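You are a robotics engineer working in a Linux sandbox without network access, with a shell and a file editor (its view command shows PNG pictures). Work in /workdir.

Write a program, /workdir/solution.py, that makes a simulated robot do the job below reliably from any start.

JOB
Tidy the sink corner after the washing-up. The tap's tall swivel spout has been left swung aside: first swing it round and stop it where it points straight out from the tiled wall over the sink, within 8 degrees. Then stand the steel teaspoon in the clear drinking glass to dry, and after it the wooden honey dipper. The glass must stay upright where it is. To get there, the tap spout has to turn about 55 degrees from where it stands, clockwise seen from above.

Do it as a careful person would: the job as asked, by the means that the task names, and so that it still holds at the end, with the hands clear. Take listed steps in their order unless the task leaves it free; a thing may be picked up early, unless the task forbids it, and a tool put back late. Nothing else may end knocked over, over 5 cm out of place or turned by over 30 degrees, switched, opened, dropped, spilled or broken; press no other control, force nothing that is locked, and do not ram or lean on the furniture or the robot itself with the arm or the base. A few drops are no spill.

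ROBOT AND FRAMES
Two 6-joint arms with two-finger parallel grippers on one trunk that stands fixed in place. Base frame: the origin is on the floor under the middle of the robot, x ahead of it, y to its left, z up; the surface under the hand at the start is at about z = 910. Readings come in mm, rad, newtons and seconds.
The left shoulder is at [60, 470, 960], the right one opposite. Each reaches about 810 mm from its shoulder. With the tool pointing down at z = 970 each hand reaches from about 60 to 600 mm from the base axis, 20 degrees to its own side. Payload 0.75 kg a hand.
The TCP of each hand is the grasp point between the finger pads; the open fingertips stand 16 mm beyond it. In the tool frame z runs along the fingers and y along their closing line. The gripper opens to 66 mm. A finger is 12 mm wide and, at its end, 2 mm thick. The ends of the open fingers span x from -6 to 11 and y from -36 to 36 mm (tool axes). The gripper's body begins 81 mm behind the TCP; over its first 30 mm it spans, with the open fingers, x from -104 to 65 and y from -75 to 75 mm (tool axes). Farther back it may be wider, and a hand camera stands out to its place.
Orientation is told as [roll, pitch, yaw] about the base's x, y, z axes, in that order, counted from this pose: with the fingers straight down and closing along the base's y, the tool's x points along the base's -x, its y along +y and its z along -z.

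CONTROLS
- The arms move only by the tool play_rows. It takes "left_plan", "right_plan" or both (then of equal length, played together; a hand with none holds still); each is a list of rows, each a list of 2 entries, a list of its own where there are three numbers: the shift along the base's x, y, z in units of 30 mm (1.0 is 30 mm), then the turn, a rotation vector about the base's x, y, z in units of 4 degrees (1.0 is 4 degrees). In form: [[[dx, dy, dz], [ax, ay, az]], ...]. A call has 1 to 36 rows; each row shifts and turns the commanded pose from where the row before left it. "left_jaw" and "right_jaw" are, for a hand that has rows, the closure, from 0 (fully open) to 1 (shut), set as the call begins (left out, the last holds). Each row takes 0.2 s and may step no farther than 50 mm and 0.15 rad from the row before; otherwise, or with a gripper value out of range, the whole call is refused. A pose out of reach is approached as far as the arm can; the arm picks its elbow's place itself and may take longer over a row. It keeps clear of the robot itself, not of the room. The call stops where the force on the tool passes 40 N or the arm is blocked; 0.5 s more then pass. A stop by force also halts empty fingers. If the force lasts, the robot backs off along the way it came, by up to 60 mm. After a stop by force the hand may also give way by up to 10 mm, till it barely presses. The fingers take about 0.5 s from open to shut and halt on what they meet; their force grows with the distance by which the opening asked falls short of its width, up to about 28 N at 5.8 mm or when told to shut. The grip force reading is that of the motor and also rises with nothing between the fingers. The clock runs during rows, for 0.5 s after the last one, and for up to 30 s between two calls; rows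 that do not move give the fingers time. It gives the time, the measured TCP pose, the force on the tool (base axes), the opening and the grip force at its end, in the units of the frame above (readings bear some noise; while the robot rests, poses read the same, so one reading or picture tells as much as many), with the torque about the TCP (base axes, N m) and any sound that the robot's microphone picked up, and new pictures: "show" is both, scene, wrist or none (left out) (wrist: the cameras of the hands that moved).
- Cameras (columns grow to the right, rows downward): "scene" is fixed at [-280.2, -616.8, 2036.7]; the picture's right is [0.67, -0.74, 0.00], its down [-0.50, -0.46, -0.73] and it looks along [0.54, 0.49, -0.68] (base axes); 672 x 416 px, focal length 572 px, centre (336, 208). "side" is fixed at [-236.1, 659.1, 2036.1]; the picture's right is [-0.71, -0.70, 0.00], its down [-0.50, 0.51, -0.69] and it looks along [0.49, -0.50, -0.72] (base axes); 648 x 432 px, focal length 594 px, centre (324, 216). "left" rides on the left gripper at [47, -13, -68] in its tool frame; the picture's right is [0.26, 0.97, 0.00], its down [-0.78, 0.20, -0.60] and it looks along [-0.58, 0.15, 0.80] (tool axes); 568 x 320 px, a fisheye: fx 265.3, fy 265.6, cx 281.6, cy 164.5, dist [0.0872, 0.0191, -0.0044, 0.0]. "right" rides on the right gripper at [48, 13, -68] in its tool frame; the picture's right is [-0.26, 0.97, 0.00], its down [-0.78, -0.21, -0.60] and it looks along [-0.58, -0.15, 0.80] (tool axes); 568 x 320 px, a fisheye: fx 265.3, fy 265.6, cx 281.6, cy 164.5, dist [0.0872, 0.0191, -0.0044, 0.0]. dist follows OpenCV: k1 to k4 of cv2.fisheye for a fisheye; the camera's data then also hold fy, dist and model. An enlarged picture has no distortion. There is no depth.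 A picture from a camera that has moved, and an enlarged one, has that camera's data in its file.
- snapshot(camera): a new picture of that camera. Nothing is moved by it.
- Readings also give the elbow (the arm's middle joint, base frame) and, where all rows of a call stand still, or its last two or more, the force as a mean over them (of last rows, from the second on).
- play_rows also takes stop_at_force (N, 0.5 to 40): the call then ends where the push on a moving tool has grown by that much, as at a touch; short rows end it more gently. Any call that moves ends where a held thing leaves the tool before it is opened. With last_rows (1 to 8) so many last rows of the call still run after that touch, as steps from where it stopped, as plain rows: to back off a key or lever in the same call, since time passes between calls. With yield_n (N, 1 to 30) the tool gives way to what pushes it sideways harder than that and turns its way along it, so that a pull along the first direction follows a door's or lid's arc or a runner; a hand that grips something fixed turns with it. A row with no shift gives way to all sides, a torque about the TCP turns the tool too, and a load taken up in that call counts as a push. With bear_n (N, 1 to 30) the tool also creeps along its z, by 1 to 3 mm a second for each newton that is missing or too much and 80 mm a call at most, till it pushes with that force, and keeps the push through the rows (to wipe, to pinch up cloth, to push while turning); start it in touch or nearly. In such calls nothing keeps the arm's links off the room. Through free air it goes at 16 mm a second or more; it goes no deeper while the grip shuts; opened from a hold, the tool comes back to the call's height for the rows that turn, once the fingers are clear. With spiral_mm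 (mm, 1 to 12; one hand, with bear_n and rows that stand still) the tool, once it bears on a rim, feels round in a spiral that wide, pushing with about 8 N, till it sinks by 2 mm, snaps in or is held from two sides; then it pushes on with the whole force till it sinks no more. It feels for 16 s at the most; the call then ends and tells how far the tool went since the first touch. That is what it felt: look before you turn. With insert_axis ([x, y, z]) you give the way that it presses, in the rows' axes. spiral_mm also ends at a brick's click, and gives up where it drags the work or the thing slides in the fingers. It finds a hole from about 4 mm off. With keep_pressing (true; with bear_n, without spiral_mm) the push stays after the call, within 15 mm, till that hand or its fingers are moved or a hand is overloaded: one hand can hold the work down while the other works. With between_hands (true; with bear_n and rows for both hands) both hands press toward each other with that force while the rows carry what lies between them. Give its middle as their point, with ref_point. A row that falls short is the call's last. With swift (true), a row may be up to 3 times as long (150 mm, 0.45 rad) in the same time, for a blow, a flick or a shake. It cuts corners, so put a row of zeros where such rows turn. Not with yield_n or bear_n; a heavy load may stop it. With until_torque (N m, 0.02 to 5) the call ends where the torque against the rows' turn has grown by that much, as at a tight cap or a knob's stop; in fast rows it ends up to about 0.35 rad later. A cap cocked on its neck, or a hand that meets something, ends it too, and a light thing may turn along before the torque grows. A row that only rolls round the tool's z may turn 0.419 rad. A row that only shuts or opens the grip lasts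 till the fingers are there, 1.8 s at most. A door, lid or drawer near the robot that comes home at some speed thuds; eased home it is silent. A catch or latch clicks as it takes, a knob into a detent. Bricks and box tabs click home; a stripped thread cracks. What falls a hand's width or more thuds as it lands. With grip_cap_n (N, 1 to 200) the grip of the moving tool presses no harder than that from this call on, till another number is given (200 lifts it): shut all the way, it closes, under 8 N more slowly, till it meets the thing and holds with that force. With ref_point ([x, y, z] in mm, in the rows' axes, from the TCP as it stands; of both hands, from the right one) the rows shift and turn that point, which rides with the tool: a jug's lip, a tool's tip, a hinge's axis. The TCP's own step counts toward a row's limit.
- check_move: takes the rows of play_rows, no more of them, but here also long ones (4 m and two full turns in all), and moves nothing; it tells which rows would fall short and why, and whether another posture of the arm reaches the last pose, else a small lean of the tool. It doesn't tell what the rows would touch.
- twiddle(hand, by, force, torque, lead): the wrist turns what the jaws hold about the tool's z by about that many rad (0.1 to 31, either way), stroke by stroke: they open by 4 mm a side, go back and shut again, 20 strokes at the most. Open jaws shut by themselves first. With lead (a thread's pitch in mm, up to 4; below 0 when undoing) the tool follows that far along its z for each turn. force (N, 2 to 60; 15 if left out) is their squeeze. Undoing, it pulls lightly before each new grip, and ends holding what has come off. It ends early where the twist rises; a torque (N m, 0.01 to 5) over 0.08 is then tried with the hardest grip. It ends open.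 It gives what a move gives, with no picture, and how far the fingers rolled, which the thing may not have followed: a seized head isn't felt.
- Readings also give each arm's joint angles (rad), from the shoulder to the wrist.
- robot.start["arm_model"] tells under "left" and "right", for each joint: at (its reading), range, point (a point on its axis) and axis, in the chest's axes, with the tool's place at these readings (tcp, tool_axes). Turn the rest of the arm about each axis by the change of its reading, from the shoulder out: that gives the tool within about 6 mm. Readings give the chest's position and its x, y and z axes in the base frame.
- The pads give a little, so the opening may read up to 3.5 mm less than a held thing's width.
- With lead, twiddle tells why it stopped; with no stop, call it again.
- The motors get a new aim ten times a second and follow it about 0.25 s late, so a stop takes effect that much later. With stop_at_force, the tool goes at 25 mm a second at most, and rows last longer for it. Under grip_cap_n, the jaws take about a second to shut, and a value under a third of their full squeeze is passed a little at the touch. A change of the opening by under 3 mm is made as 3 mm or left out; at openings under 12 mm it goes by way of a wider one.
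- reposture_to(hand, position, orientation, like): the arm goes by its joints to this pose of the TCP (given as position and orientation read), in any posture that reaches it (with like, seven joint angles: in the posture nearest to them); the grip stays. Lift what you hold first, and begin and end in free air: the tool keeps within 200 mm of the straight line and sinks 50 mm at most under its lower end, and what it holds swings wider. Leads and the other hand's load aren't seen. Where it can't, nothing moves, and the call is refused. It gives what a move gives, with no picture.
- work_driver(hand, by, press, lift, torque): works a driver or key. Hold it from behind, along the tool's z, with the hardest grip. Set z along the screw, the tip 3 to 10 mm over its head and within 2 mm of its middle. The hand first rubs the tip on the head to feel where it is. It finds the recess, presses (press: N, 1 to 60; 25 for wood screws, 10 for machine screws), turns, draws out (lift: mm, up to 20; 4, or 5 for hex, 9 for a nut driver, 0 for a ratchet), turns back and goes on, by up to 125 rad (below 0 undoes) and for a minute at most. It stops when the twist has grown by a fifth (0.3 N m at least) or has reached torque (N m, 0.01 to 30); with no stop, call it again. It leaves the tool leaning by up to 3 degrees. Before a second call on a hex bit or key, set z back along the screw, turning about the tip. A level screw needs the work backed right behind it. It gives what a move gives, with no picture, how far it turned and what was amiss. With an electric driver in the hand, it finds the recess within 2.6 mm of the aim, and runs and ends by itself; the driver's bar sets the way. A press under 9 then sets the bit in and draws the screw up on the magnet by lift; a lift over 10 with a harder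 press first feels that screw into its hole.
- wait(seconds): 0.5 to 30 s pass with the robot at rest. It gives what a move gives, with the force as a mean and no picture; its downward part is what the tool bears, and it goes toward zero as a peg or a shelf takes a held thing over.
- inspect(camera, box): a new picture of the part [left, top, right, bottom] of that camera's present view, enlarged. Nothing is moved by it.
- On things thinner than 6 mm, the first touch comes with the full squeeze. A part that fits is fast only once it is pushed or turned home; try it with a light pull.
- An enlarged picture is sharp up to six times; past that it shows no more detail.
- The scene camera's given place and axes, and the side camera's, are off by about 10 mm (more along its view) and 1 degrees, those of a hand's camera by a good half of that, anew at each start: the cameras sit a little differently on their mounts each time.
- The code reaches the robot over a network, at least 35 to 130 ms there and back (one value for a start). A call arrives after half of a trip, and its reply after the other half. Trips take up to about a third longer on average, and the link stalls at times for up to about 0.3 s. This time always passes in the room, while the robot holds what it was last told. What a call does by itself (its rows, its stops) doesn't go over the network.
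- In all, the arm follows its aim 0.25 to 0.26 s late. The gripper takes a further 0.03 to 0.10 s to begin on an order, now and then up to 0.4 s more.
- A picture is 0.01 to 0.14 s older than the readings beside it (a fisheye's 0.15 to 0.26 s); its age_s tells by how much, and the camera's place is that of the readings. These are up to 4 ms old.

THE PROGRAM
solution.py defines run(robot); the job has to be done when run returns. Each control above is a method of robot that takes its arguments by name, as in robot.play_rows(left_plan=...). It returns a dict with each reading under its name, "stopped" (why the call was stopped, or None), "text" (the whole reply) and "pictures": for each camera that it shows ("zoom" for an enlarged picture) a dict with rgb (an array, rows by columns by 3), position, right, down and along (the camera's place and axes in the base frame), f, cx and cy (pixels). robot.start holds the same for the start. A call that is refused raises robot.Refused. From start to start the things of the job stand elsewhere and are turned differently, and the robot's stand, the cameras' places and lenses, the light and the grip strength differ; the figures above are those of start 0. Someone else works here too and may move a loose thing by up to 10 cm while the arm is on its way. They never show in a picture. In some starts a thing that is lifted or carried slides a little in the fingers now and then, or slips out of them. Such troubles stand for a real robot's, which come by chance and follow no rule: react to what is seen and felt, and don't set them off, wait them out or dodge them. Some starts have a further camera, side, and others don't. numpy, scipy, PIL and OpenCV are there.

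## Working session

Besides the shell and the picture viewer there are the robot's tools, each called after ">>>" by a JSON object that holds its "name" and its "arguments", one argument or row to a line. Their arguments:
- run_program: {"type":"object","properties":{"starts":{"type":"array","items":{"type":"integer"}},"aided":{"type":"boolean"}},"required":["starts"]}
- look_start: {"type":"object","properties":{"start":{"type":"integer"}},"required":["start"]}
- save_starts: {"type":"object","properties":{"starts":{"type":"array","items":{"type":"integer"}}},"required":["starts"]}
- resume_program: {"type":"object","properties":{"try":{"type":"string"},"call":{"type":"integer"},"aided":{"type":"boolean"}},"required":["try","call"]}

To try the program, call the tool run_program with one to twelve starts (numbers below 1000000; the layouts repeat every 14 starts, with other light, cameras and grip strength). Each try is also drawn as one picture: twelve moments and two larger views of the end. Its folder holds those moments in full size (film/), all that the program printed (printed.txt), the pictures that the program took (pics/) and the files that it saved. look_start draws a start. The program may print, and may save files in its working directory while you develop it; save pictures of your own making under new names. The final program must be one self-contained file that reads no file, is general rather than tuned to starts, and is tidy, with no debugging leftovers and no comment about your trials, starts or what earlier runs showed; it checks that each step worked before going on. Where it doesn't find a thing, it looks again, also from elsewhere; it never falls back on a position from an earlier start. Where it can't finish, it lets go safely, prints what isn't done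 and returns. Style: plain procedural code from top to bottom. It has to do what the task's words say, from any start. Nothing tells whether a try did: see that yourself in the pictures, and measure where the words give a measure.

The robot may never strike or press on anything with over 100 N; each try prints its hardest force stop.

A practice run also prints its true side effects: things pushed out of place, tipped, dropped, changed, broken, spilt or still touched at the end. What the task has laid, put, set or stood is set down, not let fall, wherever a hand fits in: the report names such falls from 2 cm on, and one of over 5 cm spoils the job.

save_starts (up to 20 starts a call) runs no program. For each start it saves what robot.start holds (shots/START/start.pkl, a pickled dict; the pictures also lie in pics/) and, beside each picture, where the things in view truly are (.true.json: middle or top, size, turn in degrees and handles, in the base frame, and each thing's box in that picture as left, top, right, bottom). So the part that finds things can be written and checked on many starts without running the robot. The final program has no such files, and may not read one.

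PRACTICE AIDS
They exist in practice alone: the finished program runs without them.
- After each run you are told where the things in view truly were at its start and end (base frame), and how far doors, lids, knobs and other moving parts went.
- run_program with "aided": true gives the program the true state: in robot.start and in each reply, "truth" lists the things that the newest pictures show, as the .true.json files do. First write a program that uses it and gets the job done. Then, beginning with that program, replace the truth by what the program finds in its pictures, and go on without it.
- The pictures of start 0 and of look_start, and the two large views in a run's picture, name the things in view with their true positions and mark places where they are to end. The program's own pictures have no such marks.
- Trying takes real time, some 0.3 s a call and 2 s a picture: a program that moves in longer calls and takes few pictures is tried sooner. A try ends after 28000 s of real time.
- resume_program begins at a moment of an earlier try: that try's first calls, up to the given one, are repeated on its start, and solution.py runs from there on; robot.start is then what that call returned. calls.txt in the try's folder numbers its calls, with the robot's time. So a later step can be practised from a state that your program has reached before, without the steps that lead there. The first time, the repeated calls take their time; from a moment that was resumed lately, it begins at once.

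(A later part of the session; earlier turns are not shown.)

```bash
cd /workdir && cat src/a_base.py src/c_vision.py
```

```text
"""Swing the tap's spout straight out, then stand the teaspoon and the honey dipper in the glass.

Things are found by fitting their outlines to the pictures: roughly with the fixed cameras, then closely with the
hands' cameras. While one hand lowers a thing into the glass, the other one watches. Lengths are in mm, angles in rad.
"""
import cv2
import numpy as np
from scipy.spatial.distance import cdist
from scipy.spatial.transform import Rotation as Rot

UP, LEVEL = np.array([0.0, 0.0, 1.0]), np.array([1.0, 1.0, 0.0])

# The robot. A hand has six working joints; vectors of the hand are in the tool's frame.
OTHER = {"left": "right", "right": "left"}
ACTIVE = [0, 1, 3, 4, 5, 6]
DOWN_POSE = np.diag([-1.0, 1.0, -1.0])
FINGER_END, FINGER_HALF, PAD_MIDDLE = 16.0, 5.3, np.array([3.5, 0, 0])
BEARING = 7.5  # an upward force in N that is more than the joints' friction
HAND_CAMERA, BETWEEN_FINGERS = np.array([47.0, 0, -68.0]), np.array([-np.sin(0.47), 0, np.cos(0.47)])

# The counter, the glass and the tap. The tap's heights count from the counter.
COUNTER, COUNTER_DEPTH, SINK_HALF_WIDTH = 910.0, 610.0, 245.0
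WORKTOP = ([190, -430, COUNTER], [830, 230, COUNTER + 90])
GLASS_RADIUS, GLASS_HEIGHT, GLASS_FLOOR, GLASS_TAPER = 39.2, 92.0, 5.0, 0.045
TAP_FOOT, TAP_MOUTH, TAP_GRIP, TAP_SHOULDER = 95.0, 205.0, 236.0, 248.0
TAP_BEND, TAP_TUBE, TAP_TO_WALL, TAP_TURN = 95.0, 9.5, 52.0, np.radians(55)

# The two things, lying: distance from the end of the handle, height over the counter, half width, half thickness.
SPOON, DIPPER = "teaspoon", "honey dipper"
LENGTH, NECK = 140.0, 94.0
SHAPES = {
    SPOON: np.array([(3, 2.3, 3.5, 1), (9, 1.6, 4.2, 1), (18, 1, 4.3, 1), (30, 2.2, 4.2, 1), (42, 4, 3.8, 1),
                     (54, 6, 3.2, 1), (66, 8, 2.6, 1.1), (78, 10.3, 2.1, 1.2), (91, 12, 2, 1.3),
                     (97, 10, 6.5, 2.5), (102, 8.5, 10.8, 4), (109, 7.5, 13.4, 4.8), (116, 7, 14.1, 5),
                     (124, 7, 13, 4.6), (131, 7.3, 10.3, 3.5), (138, 8, 5, 1.6)]),
    DIPPER: np.array([(s, 3.6 + 0.07 * s, r, r) for s, r in
                      ((3, 3), (9, 4), (18, 4.1), (30, 4.1), (42, 4), (54, 3.9), (66, 3.8), (78, 3.7), (91, 3.6),
                       (98, 5.2), (104.5, 7.3), (111.5, 11), (119, 12), (126.5, 11), (134.5, 7.3), (138.5, 4))])}

# Places at a lying thing (along, across, height): where the counter is bare, a quick test, and the handle's end.
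HALO = np.array([(-5, 0, 2), (-9, 0, 2), (-13, 0, 2), (149, 0, 8)] +
                [(s, side * w, z) for side in (-1, 1) for s, w, z in
                 ((10, 15, 1), (40, 15, 3), (70, 15, 7), (85, 18, 9), (105, 25, 7), (128, 25, 7))], float)
PROBES = np.array([(25, 0, 3), (65, 0, 8), (116, 0, 9), (25, -15, 3), (25, 15, 3), (65, -15, 8), (65, 15, 8)], float)
CAP = np.array([(1.2, -2.5, 3), (0.2, -1, 3), (0.2, 1, 3), (1.2, 2.5, 3)])

STUB = {SPOON: 40.0, DIPPER: 26.0}  # how much of the handle is left beyond the fingers
SURE = {SPOON: 0.42, DIPPER: 0.5}  # the least match that counts as a sighting
PICK_WIDTH, ON_EDGE = 34.0, 4.0  # the opening for a pick; a handle that reads thinner is held by its faces
HOVER, LIFT, OVER = 24.0, 65.0, 145.0  # heights over the pose of a pick, and over the pose down in the glass
HANDY = 7.0  # a grip that costs more may be bettered by laying the thing elsewhere first
FULL = 30000  # what stands for 1 in a picture's layers

# What is known in this run.
S = {}


class Trouble(Exception):
    """A step went wrong."""


class Missing(Trouble):
    """A thing is nowhere to be seen."""


class Slipped(Trouble):
    """A thing has left the fingers."""


# ---------------------------------------------------------------- Geometry and the arms' joints

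def unit(v):
    return np.asarray(v, float) / (np.linalg.norm(v, axis=-1, keepdims=True) + 1e-12)


def flat(angle):
    return np.stack([np.cos(angle), np.sin(angle), np.zeros_like(angle)], -1)


def turn(vector):
    return Rot.from_rotvec(vector).as_matrix()


def wrap(angle):
    return (angle + np.pi) % (2 * np.pi) - np.pi


def tool_axes(heading, lean):
    """Tool axes with the fingers leaning from straight down toward the heading."""
    return turn(UP * heading) @ turn([0, -lean, 0]) @ DOWN_POSE


def read_arm(start, hand):
    model = start["arm_model"][hand]
    chest, axes = np.array(start["chest position"]), np.array(start["chest axes"]).T
    return {"at": np.array(model["at"])[ACTIVE], "range": np.array(model["range"])[ACTIVE],
            "point": np.array(model["point"])[ACTIVE] @ axes.T + chest,
            "axis": unit(np.array(model["axis"])[ACTIVE] @ axes.T),
            "tcp": axes @ model["tcp"] + chest,
            "tool": Rot.from_matrix(axes @ np.array(model["tool_axes"]).T).as_matrix()}


def forward(hand, q):
    """TCP, tool axes, elbow and wrist for rows of joint angles."""
    arm = S["arm"][hand]
    q = np.atleast_2d(q)
    R, t = np.tile(np.eye(3), (len(q), 1, 1)), np.zeros((len(q), 3))
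    points = []
    for k in range(6):
        points.append(R @ arm["point"][k] + t)
        R = R @ turn((q[:, k] - arm["at"][k])[:, None] * arm["axis"][k])
        t = points[k] - R @ arm["point"][k]
    return R @ arm["tcp"] + t, R @ arm["tool"], points[2], points[4]


def inverse(hand, p, R, flip=1):
    """Elbow-up joint angles for rows of poses, and the spare reach in mm."""
    arm = S["arm"][hand]
    p, R = np.atleast_2d(p), np.reshape(R, (-1, 3, 3))
    shoulder, elbow, wrist = arm["point"][[1, 2, 4]]
    upper, fore = elbow - shoulder, wrist - elbow
    a, b = np.linalg.norm(upper), np.linalg.norm(fore)
    w = p - R[:, :, 2] * np.linalg.norm(arm["tcp"] - wrist) - shoulder
    reach = np.linalg.norm(w, axis=1)
    yaw = np.arctan2(w[:, 1], w[:, 0])
    lift = np.arcsin(w[:, 2] / reach) + np.arccos(np.clip((a * a + reach ** 2 - b * b) / (2 * a * reach), -1, 1))
    bend = np.arccos(np.clip((reach ** 2 - a * a - b * b) / (2 * a * b), -1, 1))
    out = flat(np.arctan2(fore[1], fore[0]))
    lift0, slope0 = np.arctan2(upper[2], upper @ out), np.arctan2(fore[2], fore @ out)
    frame = turn(yaw[:, None] * UP) @ turn((bend - lift)[:, None] * [0, 1.0, 0])
    M = frame.transpose(0, 2, 1) @ R @ np.array([[0, 0, -1.0], [0, 1, 0], [1, 0, 0]])
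    pitch = flip * np.arccos(np.clip(M[:, 0, 0], -1, 1))
    roll = np.arctan2(flip * M[:, 1, 0], -flip * M[:, 2, 0])
    spin = np.arctan2(flip * M[:, 0, 1], flip * M[:, 0, 2])
    sign = np.sign([arm["axis"][0, 2], arm["axis"][3] @ fore, arm["axis"][5] @ arm["tool"][:, 2]])
    q = np.stack([sign[0] * yaw, arm["at"][1] + lift0 - lift, arm["at"][2] + bend - lift0 + slope0,
                  sign[1] * roll, pitch, sign[2] * spin], 1)
    return q, a + b - reach


def pose(hand):
    reading = S["last"]
    return (np.array(reading[hand + "_position"], float),
            Rot.from_euler("xyz", reading[hand + "_orientation"]).as_matrix() @ DOWN_POSE)


def joints(hand):
    return np.array(S["last"][hand + "_joint angles"])[ACTIVE]


def setup(robot):
    S.clear()
    S.update(robot=robot, last=robot.start, arm={hand: read_arm(robot.start, hand) for hand in OTHER},
             drift={camera: np.zeros(3) for camera in ("scene", "side") if camera in robot.start["pictures"]},
             facing=0.0, wall=np.inf, tap=None, glass=None, stood=None, empty={}, posts={}, taken={})
    S["home"] = {hand: pose(hand) for hand in OTHER}


# ---------------------------------------------------------------- Finding things in pictures

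def project(cam, p):
    d = (p - cam["position"]) @ np.array([cam["right"], cam["down"], cam["along"]]).T
    return d[..., :2] * (cam["f"] / np.maximum(d[..., 2:], 1.0)) + [cam["cx"], cam["cy"]]


def back_project(cam, uv, height):
    uv = (np.asarray(uv, float) - [cam["cx"], cam["cy"]]) / cam["f"]
    ray = uv @ np.array([cam["right"], cam["down"]]) + cam["along"]
    return cam["position"] + ray * (height - cam["position"][2]) / np.minimum(ray[..., 2:], -0.05)


def sample(image, uv):
    points = uv.reshape(-1, 2).astype(np.float32)
    rows = np.pad(points, ((0, -len(points) % 1024), (0, 0))).reshape(-1, 1024, 2)
    values = cv2.remap(image, rows, None, cv2.INTER_LINEAR, borderMode=cv2.BORDER_CONSTANT)
    return values.reshape(-1, image.shape[2])[:len(points)].reshape(*uv.shape[:-1], -1)


def edge_layers(colour):
    """The direction of edges (two layers) and their strength."""
    xx, yy, xy = 0, 0, 0
    for channel in cv2.split(colour):
        shade = np.log(channel + 0.1)
        gx, gy = cv2.Sobel(shade, -1, 1, 0), cv2.Sobel(shade, -1, 0, 1)
        xx, yy, xy = xx + gx * gx / 3, yy + gy * gy / 3, xy + gx * gy / 3
    grey, power = colour.mean(2), xx + yy
    scale = power + 9 * np.median(power[grey >= np.median(grey)]) + 0.01
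    return (xx - yy) / scale, 2 * xy / scale, power / scale


def colour_layers(colour, edges):
    """Where the picture shows wood, anything but the bare counter, and green."""
    red, green, blue = cv2.split(np.log(colour + 0.03))
    wood = np.clip((red - blue - 0.17) / 0.2, 0, 1) * np.clip((red - green - 0.06) / 0.08, 0, 1)
    wood *= colour[..., 0] > 0.15
    tint = np.maximum(np.abs(red - green), np.maximum(np.abs(green - blue), np.abs(blue - red)))
    covered = np.clip(np.maximum(edges, np.maximum(tint - 0.15, 0.5 - colour.mean(2)) / 0.2), 0, 1)
    return wood, covered, np.clip((green - np.maximum(red, blue) - 0.05) / 0.06, 0, 1)


def develop(picture):
    """The picture's camera, its white-balanced colours and its six layers."""
    cam = {key: np.array(picture[key], float) for key in ("position", "right", "down", "along", "f", "cx", "cy")}
    colour = cv2.GaussianBlur(np.asarray(picture["rgb"], np.float32), (0, 0), 0.9)
    some = colour[::2, ::2].reshape(-1, 3)
    colour /= np.median(some[some.mean(1) >= np.percentile(some.mean(1), 65)], 0)
    layers = edge_layers(colour)
    layers = cv2.merge([(FULL * layer).astype(np.int16) for layer in layers + colour_layers(colour, layers[2])])
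    return dict(cam, colour=colour, layers={1: cv2.GaussianBlur(layers, (0, 0), 0.5 ** 0.5)})


def layers_at(cam, points, blur):
    """Picture places of the points and the layers there, blurred by about that many mm."""
    pixels = blur * cam["f"] / np.linalg.norm(points.reshape(-1, 3)[::7].mean(0) - cam["position"])
    level = max(1, int(round(2 * np.log2(max(pixels, 0.5)))) + 2)
    stride = 1 if level < 3 else 2 if level < 6 else 4
    if level not in cam["layers"]:
        blurred = cv2.GaussianBlur(cam["layers"][1], (0, 0), (2.0 ** (level - 2) - 0.5) ** 0.5)
        cam["layers"][level] = blurred[::stride, ::stride].copy()
    uv = project(cam, points)
    return uv, sample(cam["layers"][level], uv / stride) / np.float32(FULL)


def support(cam, curves, blur):
    """For each point of the curves, how clearly an edge of the picture runs along them, from -1 to 1."""
    uv, layers = layers_at(cam, curves, blur)
    t = unit(np.gradient(uv, axis=-2))
    return layers[..., 0] * (t[..., 1] ** 2 - t[..., 0] ** 2) - 2 * layers[..., 1] * t[..., 0] * t[..., 1]


def outline(cam, spine, radius, across=None, thickness=None):
    """The two sides of a round or flattened rod as the camera sees them."""
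    side = unit(np.cross(np.gradient(spine, axis=-2), spine - cam["position"]))
    if across is not None:
        share = (side * across[:, None]).sum(-1) ** 2
        radius = np.sqrt(share * radius ** 2 + (1 - share) * thickness ** 2)
    side = side * np.asarray(radius)[..., None]
    return np.stack([spine + side, spine - side], -3)


def search(score, seeds, steps, blur, keep=6):
    """The best row of parameters and its score: the best seeds are refined on ever sharper layers."""
    values = np.concatenate([score(seeds[k:k + 1500], blur) for k in range(0, len(seeds), 1500)])
    rows = []
    while len(rows) < keep and np.isfinite(values.max()):
        rows.append(seeds[np.argmax(values)])
        values[(np.abs(seeds - rows[-1]) <= 2.5 * np.array(steps)).all(1)] = -np.inf
    rows = np.array(rows)
    moves = lattice(*[(0, -step, step) if step else [0] for step in steps])
    for size in (0.7, 0.7, 0.5, 0.35, 0.35, 0.25, 0.18, 0.12):
        near = rows[:, None] + size * moves
        values = score(near.reshape(-1, len(steps)), size * blur).reshape(len(rows), -1)
        rows = near[np.arange(len(rows)), values.argmax(1)]
    best = values.max(1).argmax()
    return rows[best], values[best].max()


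def lattice(*axes):
    return np.stack(np.meshgrid(*axes, indexing="ij"), -1).reshape(-1, len(axes)).astype(float)


def span(middle, reach, step):
    return middle + step * np.arange(-(reach // step), reach // step + 1)


def height(name, s):
    return np.interp(s, *SHAPES[name][:, :2].T)


def thing_spine(name, origin, along, normal):
    """Centre line of a thing whose handle ends over the origin, on a plane with that normal."""
    shape = SHAPES[name]
    return origin[:, None] + shape[:, :1] * along[:, None] + shape[:, 1:2] * normal[:, None]


def lying_spine(thing):
    along = flat(np.array([thing["heading"]]))
    return thing_spine(thing["name"], thing["point"] - STUB[thing["name"]] * along, along, UP[None])[0]


def thing_match(cam, name, origin, along, normal, blur):
    """How well the handle and the head of the thing show at rows of poses."""
    shape = SHAPES[name]
    spine, across = thing_spine(name, origin, along, normal), unit(np.cross(normal, along))
    edges = support(cam, outline(cam, spine, shape[:, 2], across, shape[:, 3]), blur).mean(1)
    inside = layers_at(cam, spine, blur)[1]
    match = 0.5 * edges + 0.5 * inside[..., 3] if name == DIPPER else edges - inside[..., 3]
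    head = shape[:, 0] > NECK
    if name == SPOON:
        crosswise = inside[:, head, 2] - support(cam, spine[:, head], blur)
        match[:, head] = 0.6 * match[:, head] + 0.6 * np.minimum(crosswise, 0.7)
    return match[:, ~head].mean(1), match[:, head].mean(1)


def find_lying(cam, name, xs, ys, headings, stub=None):
    """The thing on the counter with its grip point among the xs and ys; given a stub, the part round that counts."""
    def score(rows, blur):
        ahead = flat(rows[:, 2])
        along, across = ahead * rows[:, 3:], np.cross(UP, ahead)
        origin = np.c_[rows[:, :2], np.full(len(rows), COUNTER)] - STUB[name] * along
        handle, head = thing_match(cam, name, origin, along, np.broadcast_to(UP, along.shape), blur)
        axes = np.stack([along, across, np.broadcast_to(UP, along.shape)], 1)
        halo, cap = origin[:, None] + HALO @ axes, origin[:, None] + CAP @ axes
        clutter = layers_at(cam, halo, blur)[1][..., layer].mean(1)
        both = handle if headless else 0.5 * np.minimum(handle, head) + 0.25 * (handle + head)
        return 0.85 * both + 0.15 * support(cam, cap, blur).mean(1) - 0.5 * clutter - (rows[:, 3] - 1) ** 2

    def promise(heading):
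        ahead = flat(heading)
        marks = (PROBES[:, :1] - STUB[name]) * ahead + PROBES[:, 1:2] * np.cross(UP, ahead) + PROBES[:, 2:] * UP
        seen = layers_at(cam, places[:, None] + marks, step / 2)[1][..., layer]
        return seen[:, :2].min(1) + seen[:, 2] * (not headless) - seen[:, 3:].mean(1)

    headless, beyond = stub == STUB[name], stub - STUB[name] if stub else 0
    step, layer, places = xs[1] - xs[0], 3 if name == DIPPER else 4, lattice(xs, ys, [COUNTER])
    likely = np.argsort(-np.concatenate([promise(heading) for heading in headings]))[:18000]
    seeds = np.c_[places[likely % len(places), :2], headings[likely // len(places)], np.ones(len(likely))]
    (x, y, heading, scale), sure = search(score, seeds, [step, step, headings[1] - headings[0], 0.06], step / 2)
    point = [x, y, COUNTER] + (scale - 1) * beyond * flat(heading)
    return {"name": name, "point": point, "heading": heading, "sure": sure, "cam": cam}


def glass_match(cam, rim, axis, blur):
    """How well the glass shows with the middle of its rim and its axis at these rows."""
    toward = unit(np.cross(axis, np.cross(cam["position"] - rim, axis)))
    side = np.cross(axis, toward)
    angle = np.linspace(0, 2 * np.pi, 32, endpoint=False)[:, None]
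    ring = np.cos(angle) * toward[:, None] + np.sin(angle) * side[:, None]
    depth = np.linspace(12, 80, 5)
    walls = outline(cam, rim[:, None] - depth[:, None] * axis[:, None], GLASS_RADIUS - GLASS_TAPER * depth)
    return (0.7 * support(cam, rim[:, None] + GLASS_RADIUS * ring, blur).mean(1)
            + 0.3 * support(cam, walls, blur).mean((1, 2)))


def find_glass(cam, xs, ys):
    """The foot of the upright glass among the xs and ys, and how sure that is."""
    def score(rows, blur):
        rim = np.c_[rows, np.full(len(rows), COUNTER + GLASS_HEIGHT)]
        inside = rim[:, None] + np.array([(0, 0, -88), (0, 0, -60), (0, 0, -30), (0, 0, 0)])
        green = layers_at(cam, inside, 5)[1][..., 5].mean(1)
        return glass_match(cam, rim, np.broadcast_to(UP, rim.shape), blur) - 0.3 * green

    step = xs[1] - xs[0]
    row, sure = search(score, lattice(xs, ys), [step, step], step / 2)
    return np.r_[row, COUNTER], sure


def aligned(cam, reach):
    """The camera, shifted and turned so that it sees the glass where that is held to be, and how sure that is."""
    rim = S["glass"] + GLASS_HEIGHT * UP
    sight = unit(rim - cam["position"])
    side = unit(np.cross(UP, sight))
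    frame = np.array([side, np.cross(sight, side), sight])
    far = np.linalg.norm(rim - cam["position"]) > 800

    def score(rows, blur):
        axis = unit(UP + np.c_[rows[:, 3:], np.zeros(len(rows))])
        doubt = (rows[:, 2] / 200) ** 2 + (rows[:, 3:] ** 2).sum(1) * (20 if far else 1)
        return glass_match(cam, rim + rows[:, :3] @ frame, axis, blur) - doubt

    seeds = lattice(span(0, reach, 4), span(0, reach, 4), [0] if far else span(0, 40, 20), [0], [0])
    row, sure = search(score, seeds, [4, 4, 12, 0.05, 0.05], 3, keep=4)
    seen, upright = rim + row[:3] @ frame, turn(np.cross(unit(UP + np.r_[row[3:], 0]), UP))
    moved = {key: upright @ cam[key] for key in ("right", "down", "along")}
    return dict(cam, position=rim + upright @ (cam["position"] - seen), **moved), sure


def find_facing(cam):
    """The heading toward the wall, from the straight edges of the counter and the sink."""
    offsets, lengths = np.meshgrid(span(0, 330, 3), span(0, 300, 25), indexing="ij")

    def score(rows, blur):
        total = 0
        for heading in (rows[:, 0], rows[:, 0] + np.pi / 2):
            lines = (np.array([520, 50, COUNTER]) + lengths[..., None] * flat(heading)[:, None, None]
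                     + offsets[..., None] * flat(heading + np.pi / 2)[:, None, None])
            total = total + (np.maximum(support(cam, lines, blur).mean(2), 0) ** 3).sum(1)
        return total

    return search(score, lattice(span(0, 0.5, 0.015)), [0.015], 3, keep=2)[0][0]


def tap_spine(foot, swing):
    """Centre line of the spout, from its foot on the counter and the heading in which it points."""
    t = np.linspace(0, np.pi, 21)
    out = np.r_[np.zeros(9), TAP_BEND * (1 - np.cos(t)), np.full(4, 2 * TAP_BEND)]
    high = np.r_[np.linspace(TAP_FOOT + 10, TAP_SHOULDER, 10)[:-1], TAP_SHOULDER + TAP_BEND * np.sin(t),
                 np.linspace(TAP_SHOULDER, TAP_MOUTH, 5)[1:]]
    return np.asarray(foot)[..., None, :] + out[:, None] * flat(np.asarray(swing))[..., None, :] + high[:, None] * UP


def tap_match(cam, foot, swing, blur):
    """How well the part of the spout that is in the picture shows, at rows of feet and headings."""
    curves = outline(cam, tap_spine(foot, swing), TAP_TUBE)
    uv = project(cam, curves)
    in_view = ((uv > 0) & (uv < cam["colour"].shape[1::-1])).all(-1).sum((1, 2))
    return support(cam, curves, blur).sum((1, 2)) / np.maximum(0.7 * in_view + 0.3 * curves[0, ..., 0].size, 30)


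def find_tap(cam, xs, ys, swing):
    """The spout's foot among the xs and ys, its heading near the given one, and how sure that is."""
    def score(rows, blur):
        doubt = ((rows[:, 2] - COUNTER) / 200) ** 2 + ((rows[:, 3] - swing) / 0.5) ** 2
        return tap_match(cam, rows[:, :3], rows[:, 3], blur) - doubt

    x, y = search(score, lattice(xs, ys, [COUNTER], span(swing, 0.2, 0.1)), [6, 6, 0, 0.06], 3)[0][:2]
    seeds = lattice(span(x, 20, 4), span(y, 20, 4), span(COUNTER, 28, 4), [swing])
    row, sure = search(score, seeds, [3, 3, 3, 0.04], 2.5, keep=3)
    return row[:3], row[3], sure


def find_swing(cam, foot, swing, reach):
    """The heading of the spout on that foot, within reach of the given one, and how sure that is."""
    def score(rows, blur):
        doubt = (rows[:, 1] / 100) ** 2 + 0.1 * np.minimum((rows[:, 0] / 0.4) ** 2, 1)
        return tap_match(cam, foot + rows[:, 1:] * UP, swing + rows[:, 0], blur) - doubt

    row, sure = search(score, lattice(np.arange(-0.24, reach, 0.03), span(0, 16, 4)), [0.03, 3], 2, keep=3)
    return swing + row[0], sure


def find_mouth(cams, mouth, swing, reach):
    """The point at which to grip the spout, from pictures of a hand near it, and how sure that is."""
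    def score(rows, blur):
        heading = swing + rows[:, 3]
        foot = mouth + rows[:, :3] - 2 * TAP_BEND * flat(heading) - TAP_GRIP * UP
        lip = foot + 2 * TAP_BEND * flat(heading) + TAP_MOUTH * UP
        total = -(rows[:, 3] / 0.7) ** 2 - (rows[:, :3] ** 2).sum(1) / (6 * reach) ** 2
        for cam in cams:
            end = lip[:, None] + np.array([-6, 0, 6])[:, None] * unit(np.cross(UP, lip - cam["position"]))[:, None]
            total += (tap_match(cam, foot, heading, blur) + 0.1 * support(cam, end, blur + 1).mean(1)) / len(cams)
        return total

    step = reach / 9
    row, sure = search(score, lattice(*[span(0, reach, step)] * 3, [0]), [step, step, step, 0.04], step / 2)
    return mouth + row[:3], sure


def finger_edges(depth, width=7.0):
    """The four edges of the fingers in the tool's frame, at these distances from their ends."""
    return np.array([np.c_[x * (FINGER_HALF + 0.29 * depth), y * (width / 2 + 2 + 0.16 * depth), FINGER_END - depth]
                     for x in (-1, 1) for y in (-1, 1)])


def find_held(cams, load, p, R, width, reach):
    """How far the tool truly is from p, the load as it truly sits in it, and how sure each camera is."""
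    name, closing = load["name"], np.array([0, 1.0, 0])
    fingers = finger_edges(np.linspace(2, 42, 6), width) @ R.T
    square = unit(np.cross(load["along"], closing))
    face = square if width > ON_EDGE else np.cross(square, load["along"])

    def placed(rows):
        spin = turn(rows[:, 4:5] * closing + rows[:, 5:6] * square)
        return spin @ load["along"], spin @ face * rows[:, 6:]

    def matches(rows, blur):
        along, normal = placed(rows)
        origin = p + rows[:, :3] + (load["grip"] - rows[:, 3:4] * along - height(name, rows[:, 3:4]) * normal) @ R.T
        values = []
        for cam in cams:
            handle, head = thing_match(cam, name, origin, along @ R.T, normal @ R.T, blur)
            edges = support(cam, (p + rows[:, :3])[:, None, None] + fingers, blur).mean(2)
            values.append(0.3 * handle + 0.45 * head + 0.25 * edges.reshape(-1, 2, 2).max(2).mean(1))
        return np.array(values)

    def score(rows, blur):
        leeway = [5 * reach + 20, 5 * reach + 20, 3 * reach + 20, 90, 1.5, 0.6 if width > ON_EDGE else 1.2, 12]
        return matches(rows, blur).sum(0) - (((rows - [0, 0, 0, load["stub"], 0, 0, side]) / leeway) ** 2).sum(1)

    step, side = 6 if reach > 20 else 3, np.sign(square @ load["normal"])
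    sides = [1, -1] if name == SPOON else [side]
    seeds = lattice(span(0, reach, step), span(0, reach, step), span(0, 0.7 * reach, step),
                    [load["stub"]], span(0, 0.37, 0.12), [0], sides)
    row = search(score, seeds, [step, step, step, step, 0.08, 0.04, 0], 0.6 * step, keep=4)[0]
    along, normal = placed(row[None])
    return row[:3], dict(load, along=along[0], normal=normal[0], stub=row[3]), matches(row[None], 0.5)[:, 0]


def find_stood(cams, earlier, name, glass):
    """The thing's centre line in the glass, from the foot of that, and how much better it shows than earlier."""
    def placed(rows):
        tip = np.c_[rows[:, :2], np.full(len(rows), GLASS_FLOOR + 2)]
        along = unit(tip - GLASS_HEIGHT * UP - rows[:, 3:4] * flat(rows[:, 2]))
        normal = (turn(rows[:, 4:] * along) @ unit(np.cross(along, flat(rows[:, 2] + np.pi / 2)))[..., None])[..., 0]
        return glass + tip - LENGTH * along - height(name, LENGTH) * normal, along, normal

    def matches(rows, blur):
        place, values = placed(rows), []
        for cam in cams:
            old = earlier.get(cam["name"])
            before = np.mean(thing_match(old, name, *place, blur), 0) if old else 0.15
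            values.append(np.mean(thing_match(cam, name, *place, blur), 0) - np.maximum(before, 0))
        return np.reshape(values, (len(cams), len(rows)))

    def score(rows, blur):
        outside = np.maximum(np.hypot(rows[:, 0], rows[:, 1]) - 33, 0) + np.maximum(rows[:, 3] - 37, 0)
        return matches(rows, blur).sum(0) - outside / 20

    seeds = lattice(span(0, 30, 6), span(0, 30, 6), span(0, np.pi, 0.15), [22, 33], [0, np.pi / 2, np.pi, -np.pi / 2])
    row = search(score, seeds, [6, 6, 0.15, 4, 0.5], 3, keep=4)[0][None]
    return thing_spine(name, *placed(row))[0] - glass, matches(row, 0.5)[:, 0]


def find_bystanders(cam):
    """Upright cylinders (x, y, radius, top) round the tall soap bottle and the low sponge, known by their green."""
    green = (cam["layers"][1][..., 5] > FULL / 2).astype(np.uint8)
    count, labels = cv2.connectedComponents(cv2.morphologyEx(green, cv2.MORPH_OPEN, np.ones((5, 5))))
    posts = []
    for k in range(1, count):
        rows, columns = np.nonzero(labels == k)
        colour = np.median(cam["colour"][rows, columns], 0) + 0.03
        tall = colour.mean() > 1.6 * np.log(colour[1] / colour[0])
        points = back_project(cam, np.c_[columns, rows], COUNTER + (55 if tall else 30))
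        if len(rows) * (np.linalg.norm(points[0] - cam["position"]) / cam["f"]) ** 2 < 500:
            continue
        if tall:
            posts.append((*points.mean(0)[:2], 58, COUNTER + 170))
        else:
            posts += [(x, y, 18, COUNTER + 35) for x, y in 35 * np.unique(np.round(points[:, :2] / 35), axis=0)]
    return posts


def find_bare(thing):
    """A function that tells how far points lie inside the stretch of bare counter on which the thing lies."""
    cam, xs, ys = thing["cam"], span(thing["point"][0], 400, 4), span(thing["point"][1], 400, 4)
    places = lattice(xs, ys, [COUNTER])
    uv, layers = layers_at(cam, places, 3)
    bright = sample(cam["colour"], uv).mean(1)
    spine = lying_spine(thing)
    gap = np.linalg.norm(places[:, None, :2] - spine[:, :2], axis=-1).min(1)
    bare = (layers[:, 4] < 0.3) & (bright > 0.7 * np.median(bright[(gap > 25) & (gap < 45)]))
    labels = cv2.connectedComponents(bare.reshape(len(xs), -1).astype(np.uint8), connectivity=4)[1].ravel()
    around = np.bincount(labels[bare & (gap < 45)], minlength=1).argmax()
    free = ((labels == around) & bare) | (gap < 28)
    depth = 4 * cv2.distanceTransform(free.reshape(len(xs), -1).astype(np.uint8), cv2.DIST_L2, 3)
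    return lambda points: sample(depth.T[..., None].copy(), (points[..., :2] - [xs[0], ys[0]]) / 4)[..., 0]
```

```bash
cd /workdir && cat src/g_job.py
```

```text
# ---------------------------------------------------------------- The job

def looks(low, high, zoom):
    """Sets of pictures of a box: from the fixed cameras, again with the arms drawn back, then from the hands."""
    yield fixed_views(low, high, zoom)
    park(back=130)
    yield fixed_views(low, high, zoom)
    middle, size = np.mean([low, high], 0), np.subtract(high, low)
    for x, y in ((-0.25, 0), (0.1, 0), (-0.25, -0.28), (0.1, -0.28), (-0.25, 0.28), (0.1, 0.28)):
        target = middle + size * [x, y, 0]
        hand = "left" if target[1] > 0 else "right"
        p, R, _, _, cost = view_poses(hand, target, (20, 40, 55, 70), np.arange(380.0, 660, 45))
        cost += np.where((p[:, 2] > COUNTER + 210) & (p[:, 0] < 420), 0, np.inf)
        if np.isfinite(cost.min()):
            travel(hand, p[cost.argmin()], R[cost.argmin()])
            yield [hand_view(hand)]


def tap_box(foot):
    return foot + [-230, -230, 70], foot + [50, 230, 370]


def locate_tap():
    """Find the wall and the spout; returns the spout's foot as each fixed camera places it."""
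    S["facing"] = np.mean([find_facing(cam) for cam in fixed_views([190, -450, COUNTER], [850, 600, COUNTER], 1)])
    swing = S["facing"] + np.pi + TAP_TURN
    for cams in looks([560, -500, COUNTER + 70], [900, 550, COUNTER + 370], 1):
        found = {}
        for cam in cams:
            foot, heading, sure = find_tap(cam, span(780, 130, 6), span(25, 525, 6), swing)
            close = fixed_view(cam["name"], *tap_box(foot), 2) if cam["name"] in S["drift"] else None
            if close is not None:
                foot, heading, sure = find_tap(close, span(foot[0], 30, 6), span(foot[1], 30, 6), swing)
            if sure > 0.4:
                found[cam["name"]] = foot, heading, sure
        if found:
            best = max(found.values(), key=lambda fit: fit[2])[0]
            found = {camera: fit for camera, fit in found.items() if np.linalg.norm(fit[0] - best) < 110}
            feet, headings, _ = zip(*found.values())
            foot = np.mean(feet, 0) * LEVEL + COUNTER * UP
            S.update(tap=(foot, np.mean(headings)), wall=foot @ flat(S["facing"]) + TAP_TO_WALL)
            return {camera: fit[0] - S["drift"][camera] for camera, fit in found.items() if camera in S["drift"]}
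    raise Trouble("the tap was not found")


def spout_error(reach):
    """How far the spout stands from straight out, looking that far round from where the hand has led it."""
    foot, swing = S["tap"]
    near, far = [], []
    for camera, own_foot in S["feet"].items():
        cam = fixed_view(camera, *tap_box(foot), 2)
        heading, sure = find_swing(cam, own_foot + S["drift"][camera], swing, reach)
        end_on = unit((foot + TAP_BEND * flat(heading) - cam["position"]) * LEVEL) @ flat(heading)
        expected = abs(heading - swing) < 0.22
        if sure > (0.27 if expected else 0.38):
            (near if expected else far).append((heading, 0.02 + end_on ** 2))
    headings, weights = zip(*(far if far and not near else near + [(swing, 0.15)]))
    S["tap"] = foot, np.average(headings, weights=weights)
    return S["tap"][1] - S["facing"] - np.pi


def lead_spout(depth):
    """Take the spout gently by its mouth, that deep between the fingers, and lead it round to straight out."""
    foot, swing = S["tap"]
    hand = "left" if foot[1] > 0 else "right"
    mouth = foot + 2 * TAP_BEND * flat(swing) + TAP_GRIP * UP
    out = foot - S["arm"][hand]["point"][1]
    off = swing - S["facing"] - np.pi
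    R = tool_axes(np.arctan2(out[1], out[0]) - 0.4 + 0.3 * off, np.radians(68))
    travel(hand, mouth - 170 * R[:, 2], R)
    try:
        cams = []
        for reach, back in ((81, 110), (36, 60), (22, -depth)):
            cams = cams[-1:] + [hand_view(hand)]
            mouth, sure = find_mouth(cams, mouth, swing, reach)
            if sure < 0.25:
                raise Trouble("the hand did not find the spout")
            slide(hand, mouth - back * R[:, 2] - 6 * UP, R, within=3 + back / 20)
        jaws(hand, 0, rows=6, cap=10)
        if not 12 < S["last"][hand + "_width"] < 30:
            raise Trouble("the fingers missed the spout")
        for share in (0.96, 1, 1, 1):
            swing, first = S["tap"][1], pose(hand)[0]
            t = -share * off * eased(int(3 + 22 * min(abs(off), 1.4)))
            stopped = play(hand, 2 * TAP_BEND * flat(swing + t), turn(0.3 * t[:, None] * UP))
            arm = 2 * TAP_BEND * flat(swing) + pose(hand)[0] - first
            S["tap"] = foot, swing + wrap(np.arctan2(arm[1], arm[0]) - swing)
            off = spout_error(0.25)
            if stopped or abs(off) < np.radians(2.5) or S["last"][hand + "_width"] < 12:
                break
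    finally:
        jaws(hand, 66)
        p, R = pose(hand)
        slide(hand, p - 105 * R[:, 2], R, within=15, tries=2)


def turn_tap():
    """Lead the spout round until it is seen to stay straight out with the hand gone."""
    S["feet"] = locate_tap()
    for depth in (18, 26, 11, 30):
        try:
            lead_spout(depth)
        except Trouble as trouble:
            print("Trying again:", trouble)
        park()
        off = abs(spout_error(TAP_TURN + 0.25))
        if off < np.radians(4.5):
            return
    if off > np.radians(7):
        raise Trouble("the spout could not be set straight")


def place_glass(cams):
    """Find the glass, and bring the fixed cameras that see it to agree on its place."""
    fits = [(cam, *find_glass(cam, span(500, 310, 5), span(-100, 330, 5))) for cam in cams]
    best = max(fits, key=lambda fit: fit[2], default=(None, None, 0))
    if best[2] < 0.58:
        return False
    fits = [fit for fit in fits if fit[2] >= 0.58 and np.linalg.norm(fit[1] - best[1]) < 100]
    S["glass"] = np.mean([fit[1] for fit in fits], 0)
    S["posts"]["glass"] = [(*S["glass"][:2], GLASS_RADIUS + 1, COUNTER + GLASS_HEIGHT)]
    if S["stood"] is not None:
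        S["posts"]["stood"] = [(x, y, 5, z) for x, y, z in S["glass"] + S["stood"] if z > COUNTER + GLASS_HEIGHT]
    for cam, glass, _ in fits:
        cam["position"] += S["glass"] - glass
        if cam["name"] in S["drift"]:
            S["drift"][cam["name"]] += S["glass"] - glass
    return True


def place_thing(cams, name, shun):
    """The surest sighting of the thing on the counter, or None; at the shunned point the fixed cameras do not count."""
    fits = [find_lying(cam, name, span(490, 290, 5), span(-100, 320, 5), span(0, np.pi, 0.1)) for cam in cams]
    if shun is not None:
        fits = [fit for fit in fits if fit["cam"]["name"] in OTHER or np.linalg.norm(fit["point"] - shun) > 15]
    thing = max((fit for fit in fits if fit["sure"] > SURE[name]), key=lambda fit: fit["sure"], default=None)
    if thing:
        S["posts"][name] = [(x, y, 14, COUNTER + 24) for x, y, _ in lying_spine(thing)[::3]]
    return thing


def survey(name, shun):
    """Find the glass, the named thing and what stands round them."""
    glass = thing = None
    for cams in looks(*WORKTOP, 3):
        if glass and cams[0]["name"] in OTHER:
            moved, sure = aligned(cams[0], 76)
            cams = [moved] if sure > 0.48 else cams
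        glass = glass or place_glass(cams)
        bystanders = max((find_bystanders(cam) for cam in cams), key=len, default=[])
        if len(bystanders) > len(S["posts"].get("bystanders", [])) - 3:
            S["posts"]["bystanders"] = bystanders
        thing = place_thing(cams, name, shun) or thing
        if name == SPOON:
            place_thing(cams, DIPPER, None)
        if glass and thing:
            return thing
    raise Missing("the %s was not found" % (name if glass else "glass"))


def sight(hand, thing, stub=None):
    """The thing as the hand's camera sees it near where it was seen before, or None; close up, give the stub."""
    reach, step, least = (24, 2, 0.28) if stub else (66, 3, 0.35)
    xs, ys = (span(middle, reach, step) for middle in thing["point"][:2])
    seen = find_lying(hand_view(hand), thing["name"], xs, ys, span(thing["heading"], 0.36, 0.06), stub)
    return seen if seen["sure"] > least else None


def look_over(thing, plan):
    """Bring the hand over the thing and return it as seen from there, or None."""
    hand = plan["hand"]
    p, R = lying_poses(plan["load"], thing["point"], thing["heading"], plan["roll"])
    middle = lying_spine(thing)[6]
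    angle, distance = lattice([0.3, 0.45, 0.6, 0.75], [200, 230, 260]).T
    places = middle - (HAND_CAMERA + distance[:, None] * np.c_[-np.sin(angle), 0 * angle, np.cos(angle)]) @ R.T
    places = within_reach(hand, places, R)
    q, cost = posture(hand, places, np.tile(R, (len(places), 1, 1)))
    cost = np.minimum(cost, 9) + ((angle - 0.45) / 0.2) ** 2 + (distance - 200) / 40
    cost += np.clip(45 - clearance(hand, q, 66), 0, None) / 5
    travel(hand, places[cost.argmin()], R)
    return sight(hand, thing)


def can_take(thing, plan):
    """Whether the planned grip still has room with the thing lying there."""
    hand = plan["hand"]
    p, R = lying_poses(plan["load"], thing["point"], thing["heading"], plan["roll"])
    q, spare = inverse(hand, [p, p + HOVER * UP], [R, R])
    return spare[1] > 12 and clearance(hand, q, PICK_WIDTH, near=("counter",), skip=(thing["name"],))[0] > 6


def take(thing, plan):
    """Pinch the handle, with the fingertips down on the counter, and lift the thing."""
    hand, load = plan["hand"], plan["load"]
    p, R = lying_poses(load, thing["point"], thing["heading"], plan["roll"])
    jaws(hand, PICK_WIDTH + 8)
    travel(hand, p + 45 * UP, R)
    for _ in range(3):
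        slide(hand, p + HOVER * UP, R)
        thing = sight(hand, thing, load["stub"])
        if thing is None:
            raise Trouble("the %s is not under the fingers" % load["name"])
        before, (p, R) = p, lying_poses(load, thing["point"], thing["heading"], plan["roll"])
        if np.linalg.norm(p - before) < 8:
            break
    jaws(hand, PICK_WIDTH)
    slide(hand, p + 18 * UP, R, within=2, tries=5)
    touch_down(hand, p + PICK_WIDTH / 2 * abs(np.sin(plan["roll"])) * UP)
    if plan["roll"]:
        jaws(hand, 16)
        shift(hand, -9 * abs(np.sin(plan["roll"])) * UP)
    jaws(hand, 0, rows=4)
    if not holds(hand):
        raise Trouble("the fingers missed the " + load["name"])
    S["taken"][hand] = load, *pose(hand)
    rise(hand, LIFT)
    S["posts"].pop(load["name"], None)


def lay_down(hand, load, p, R):
    """Lay the held thing on the counter, where that pose of the tool has it, and lift the hand off."""
    travel(hand, within_reach(hand, p + 50 * UP, R)[0], R, load)
    slide(hand, p + 22 * UP, R, step=8)
    touch_down(hand, p)
    jaws(hand, PICK_WIDTH)
    rise(hand, LIFT)


def glass_views(eye, high):
    """Pictures of the glass and the space that high over it, each brought to agree on the glass's place."""
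    cams = fixed_views(S["glass"] - [90, 90, 10], S["glass"] + [90, 90, high], 4) + [hand_view(eye)]
    fits = [aligned(cam, 76 if cam["name"] == eye else 24) for cam in cams]
    return [cam for cam, sure in fits if sure > 0.48]


def measure(hand, held, reach):
    """Update where the held thing is over the glass, with the other hand watching from a side that is still lacking."""
    eye, rim = OTHER[hand], S["glass"] + GLASS_HEIGHT * UP
    cams, sights = [], [unit(rim - S["robot"].start["pictures"]["scene"]["position"])]
    for again in range(3):
        if again or not held["watched"]:
            travel(eye, *plan_watch(eye, held["stand"], sights))
            held["watched"] = True
        fresh = glass_views(eye, 310 if reach > 20 else 240)
        cams = fresh + [cam for cam in cams if cam["name"] == eye]
        sights.append(unit(rim - pose(eye)[0] - pose(eye)[1] @ HAND_CAMERA))
        if not holds(hand):
            raise Slipped("the %s hand lost what it held" % hand)
        if not cams:
            continue
        p, R = pose(hand)
        offset, load, sure = find_held(cams, held["load"], p + held["offset"], R, S["last"][hand + "_width"], reach)
        good = np.array([unit(rim - cam["position"]) for cam, value in zip(cams, sure) if value > 0.36 - 0.05 * again])
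        if len(good) and (reach < 20 or np.abs(good @ good.T).min() < 0.88):
            held.update(offset=held["offset"] + offset, load=load)
            return fresh
    raise Trouble("the %s could not be seen over the glass" % held["load"]["name"])


def lean_error(hand, held):
    """The turn of the hand that makes the thing hang as planned."""
    return np.cross(pose(hand)[1] @ hanging_way(held["load"]), held["stand"]["hanging"])


def bring_over(hand, held, avoid):
    """Hold the thing head down over the glass, planning anew with what is seen there; returns the pictures."""
    cams = []
    for again in range(4):
        stand = held["stand"] = plan_stand(hand, held["load"], joints(hand) if again else None, avoid)
        if not np.isfinite(stand["cost"]):
            raise Trouble("the %s cannot be stood in the glass with this grip" % held["load"]["name"])
        if again == 3 or again and np.linalg.norm(lean_error(hand, held)) < 0.17:
            break
        travel(hand, stand["low"] + OVER * UP - held["offset"], stand["R"], held["load"])
        cams = measure(hand, held, 54)
        if held["load"]["name"] == DIPPER:
            spine, sure = find_stood(cams, S["empty"], SPOON, S["glass"])
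            if np.sum(sure > 0.25) > 1:
                S["stood"] = spine
    return {cam["name"]: cam for cam in cams}


def lower_in(hand, held):
    """Line the tip up over its spot and lower it to the floor of the glass; returns whether it got there."""
    def low(R=None):
        R = pose(hand)[1] if R is None else R
        return placing(held["load"], R[None], held["stand"]["spot"])[0][0] - held["offset"]

    R = turn(lean_error(hand, held)) @ pose(hand)[1]
    slide(hand, low(R) + OVER * UP, R, within=5)
    sink(hand, low() + (GLASS_HEIGHT + 10) * UP, 12)
    for _ in range(4):
        R = turn(lean_error(hand, held)) @ pose(hand)[1]
        slide(hand, np.r_[low(R)[:2], pose(hand)[0][2]], R, within=1.8, tries=8)
        measure(hand, held, 12)
        if np.linalg.norm((low() - pose(hand)[0])[:2]) < 3 and np.linalg.norm(lean_error(hand, held)) < 0.07:
            break
    line = low()
    blocked = sink(hand, line + 28 * UP, 5, give=1.2)
    for _ in range(3):
        measure(hand, held, 9)
        left = (pose(hand)[0] - low())[2]
        if blocked or left < 6:
            break
        blocked = sink(hand, np.r_[line[:2] + np.clip(0.5 * (low() - line)[:2], -4, 4), low()[2]], 4, give=1.2)
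    return left < 14 and np.linalg.norm((low() - pose(hand)[0])[:2]) < 18


def stand_in_glass(hand, load):
    """Stand the held thing in the glass, by sight; returns whether it is seen there after the hand has left."""
    name, avoid = load["name"], np.zeros(3)
    held = {"load": load, "offset": np.zeros(3), "watched": False}
    for _ in range(3):
        before = bring_over(hand, held, avoid)
        if name == SPOON:
            S["empty"] = {camera: cam for camera, cam in before.items() if camera in S["drift"]}
        if lower_in(hand, held):
            break
        avoid = held["stand"]["spot"]
        rise(hand, held["stand"]["low"][2] + OVER - pose(hand)[0][2])
    else:
        raise Trouble("the %s does not go down into the glass" % name)
    jaws(hand, PICK_WIDTH, rows=5)
    p, R = pose(hand)
    slide(hand, p + 40 * UP, R, within=12, step=10)
    slide(hand, p + 50 * UP - 50 * R[:, 2], R, within=15, tries=2)
    S["posts"]["stood"] = [(*S["glass"][:2], GLASS_RADIUS + 25, COUNTER + LENGTH)]
    travel(hand, *S["home"][hand])
    spine, sure = find_stood(glass_views(OTHER[hand], 170), before, name, S["glass"])
    if name == SPOON:
        S["stood"] = spine
    return sure.max(initial=0) > 0.25


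def recover():
    """Get the hands clear and parked; a thing that is still held is laid back where it was taken."""
    for hand in OTHER:
        if holds(hand) and hand in S["taken"]:
            load, p, R = S["taken"][hand]
            if clearance(hand, joints(hand), 8, load, skip=("arm", load["name"]))[0] < 20:
                rise(hand, 110)
            lay_down(hand, load, p, R)
        elif clearance(hand, joints(hand), PICK_WIDTH, skip=("arm", "tap"))[0] < 20:
            jaws(hand, PICK_WIDTH)
            rise(hand, LIFT)
    park()


def put_in_glass(name):
    """Find the thing, take it and stand it in the glass, beginning anew after any trouble.

    If the hand does not find it where the fixed cameras saw it, it has either been moved, and then shows elsewhere,
    or those cameras are off: they are then corrected by what the hand saw, or their sighting is shunned.
    """
    doubted = shun = None
    leeway, let_go = 35, False
    for again in range(14):
        try:
            if again:
                recover()
            thing = survey(name, shun)
            if doubted and np.linalg.norm(thing["point"] - doubted[0]) < 8:
                if doubted[1] is None:
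                    shun = doubted[0]
                else:
                    leeway = 50
                    for drift in S["drift"].values():
                        drift += doubted[1] - doubted[0]
                thing = survey(name, shun)
            park()
            doubted, plan = None, plan_pick(thing)
            hand, load = plan["hand"], plan["load"]
            seen = look_over(thing, plan)
            if (seen is None or np.linalg.norm(seen["point"] - thing["point"]) > leeway
                    or leeway == 35 and not can_take(seen, plan)):
                doubted = thing["point"], seen and seen["point"]
                raise Trouble("the %s is not where it was seen" % name)
            take(seen, plan)
            if plan["lay"]:
                lay_down(hand, load, *lying_poses(load, *plan["lay"]))
            elif stand_in_glass(hand, load):
                return park()
            else:
                let_go = True
        except Missing:
            if not let_go:
                raise
            print("The %s left the hand at the glass and lies nowhere else." % name)
            return park()
        except Trouble as trouble:
            print("Trying again:", trouble)
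            if isinstance(trouble, Slipped):
                let_go = any(np.linalg.norm((pose(hand)[0] - S["glass"]) * LEVEL) < 70 for hand in OTHER)
    raise Trouble("too many tries with the " + name)


def run(robot):
    setup(robot)
    steps = ["swing the spout straight out", "stand the teaspoon in the glass", "stand the honey dipper in the glass"]
    try:
        turn_tap()
        steps.pop(0)
        for name in (SPOON, DIPPER):
            put_in_glass(name)
            steps.pop(0)
        print("Done.")
    except (Trouble, robot.Refused) as trouble:
        print("Gave up:", trouble)
        try:
            recover()
        except (Trouble, robot.Refused) as trouble:
            print("The hands could not be cleared:", trouble)
        print("Not done:", "; ".join(steps))
```

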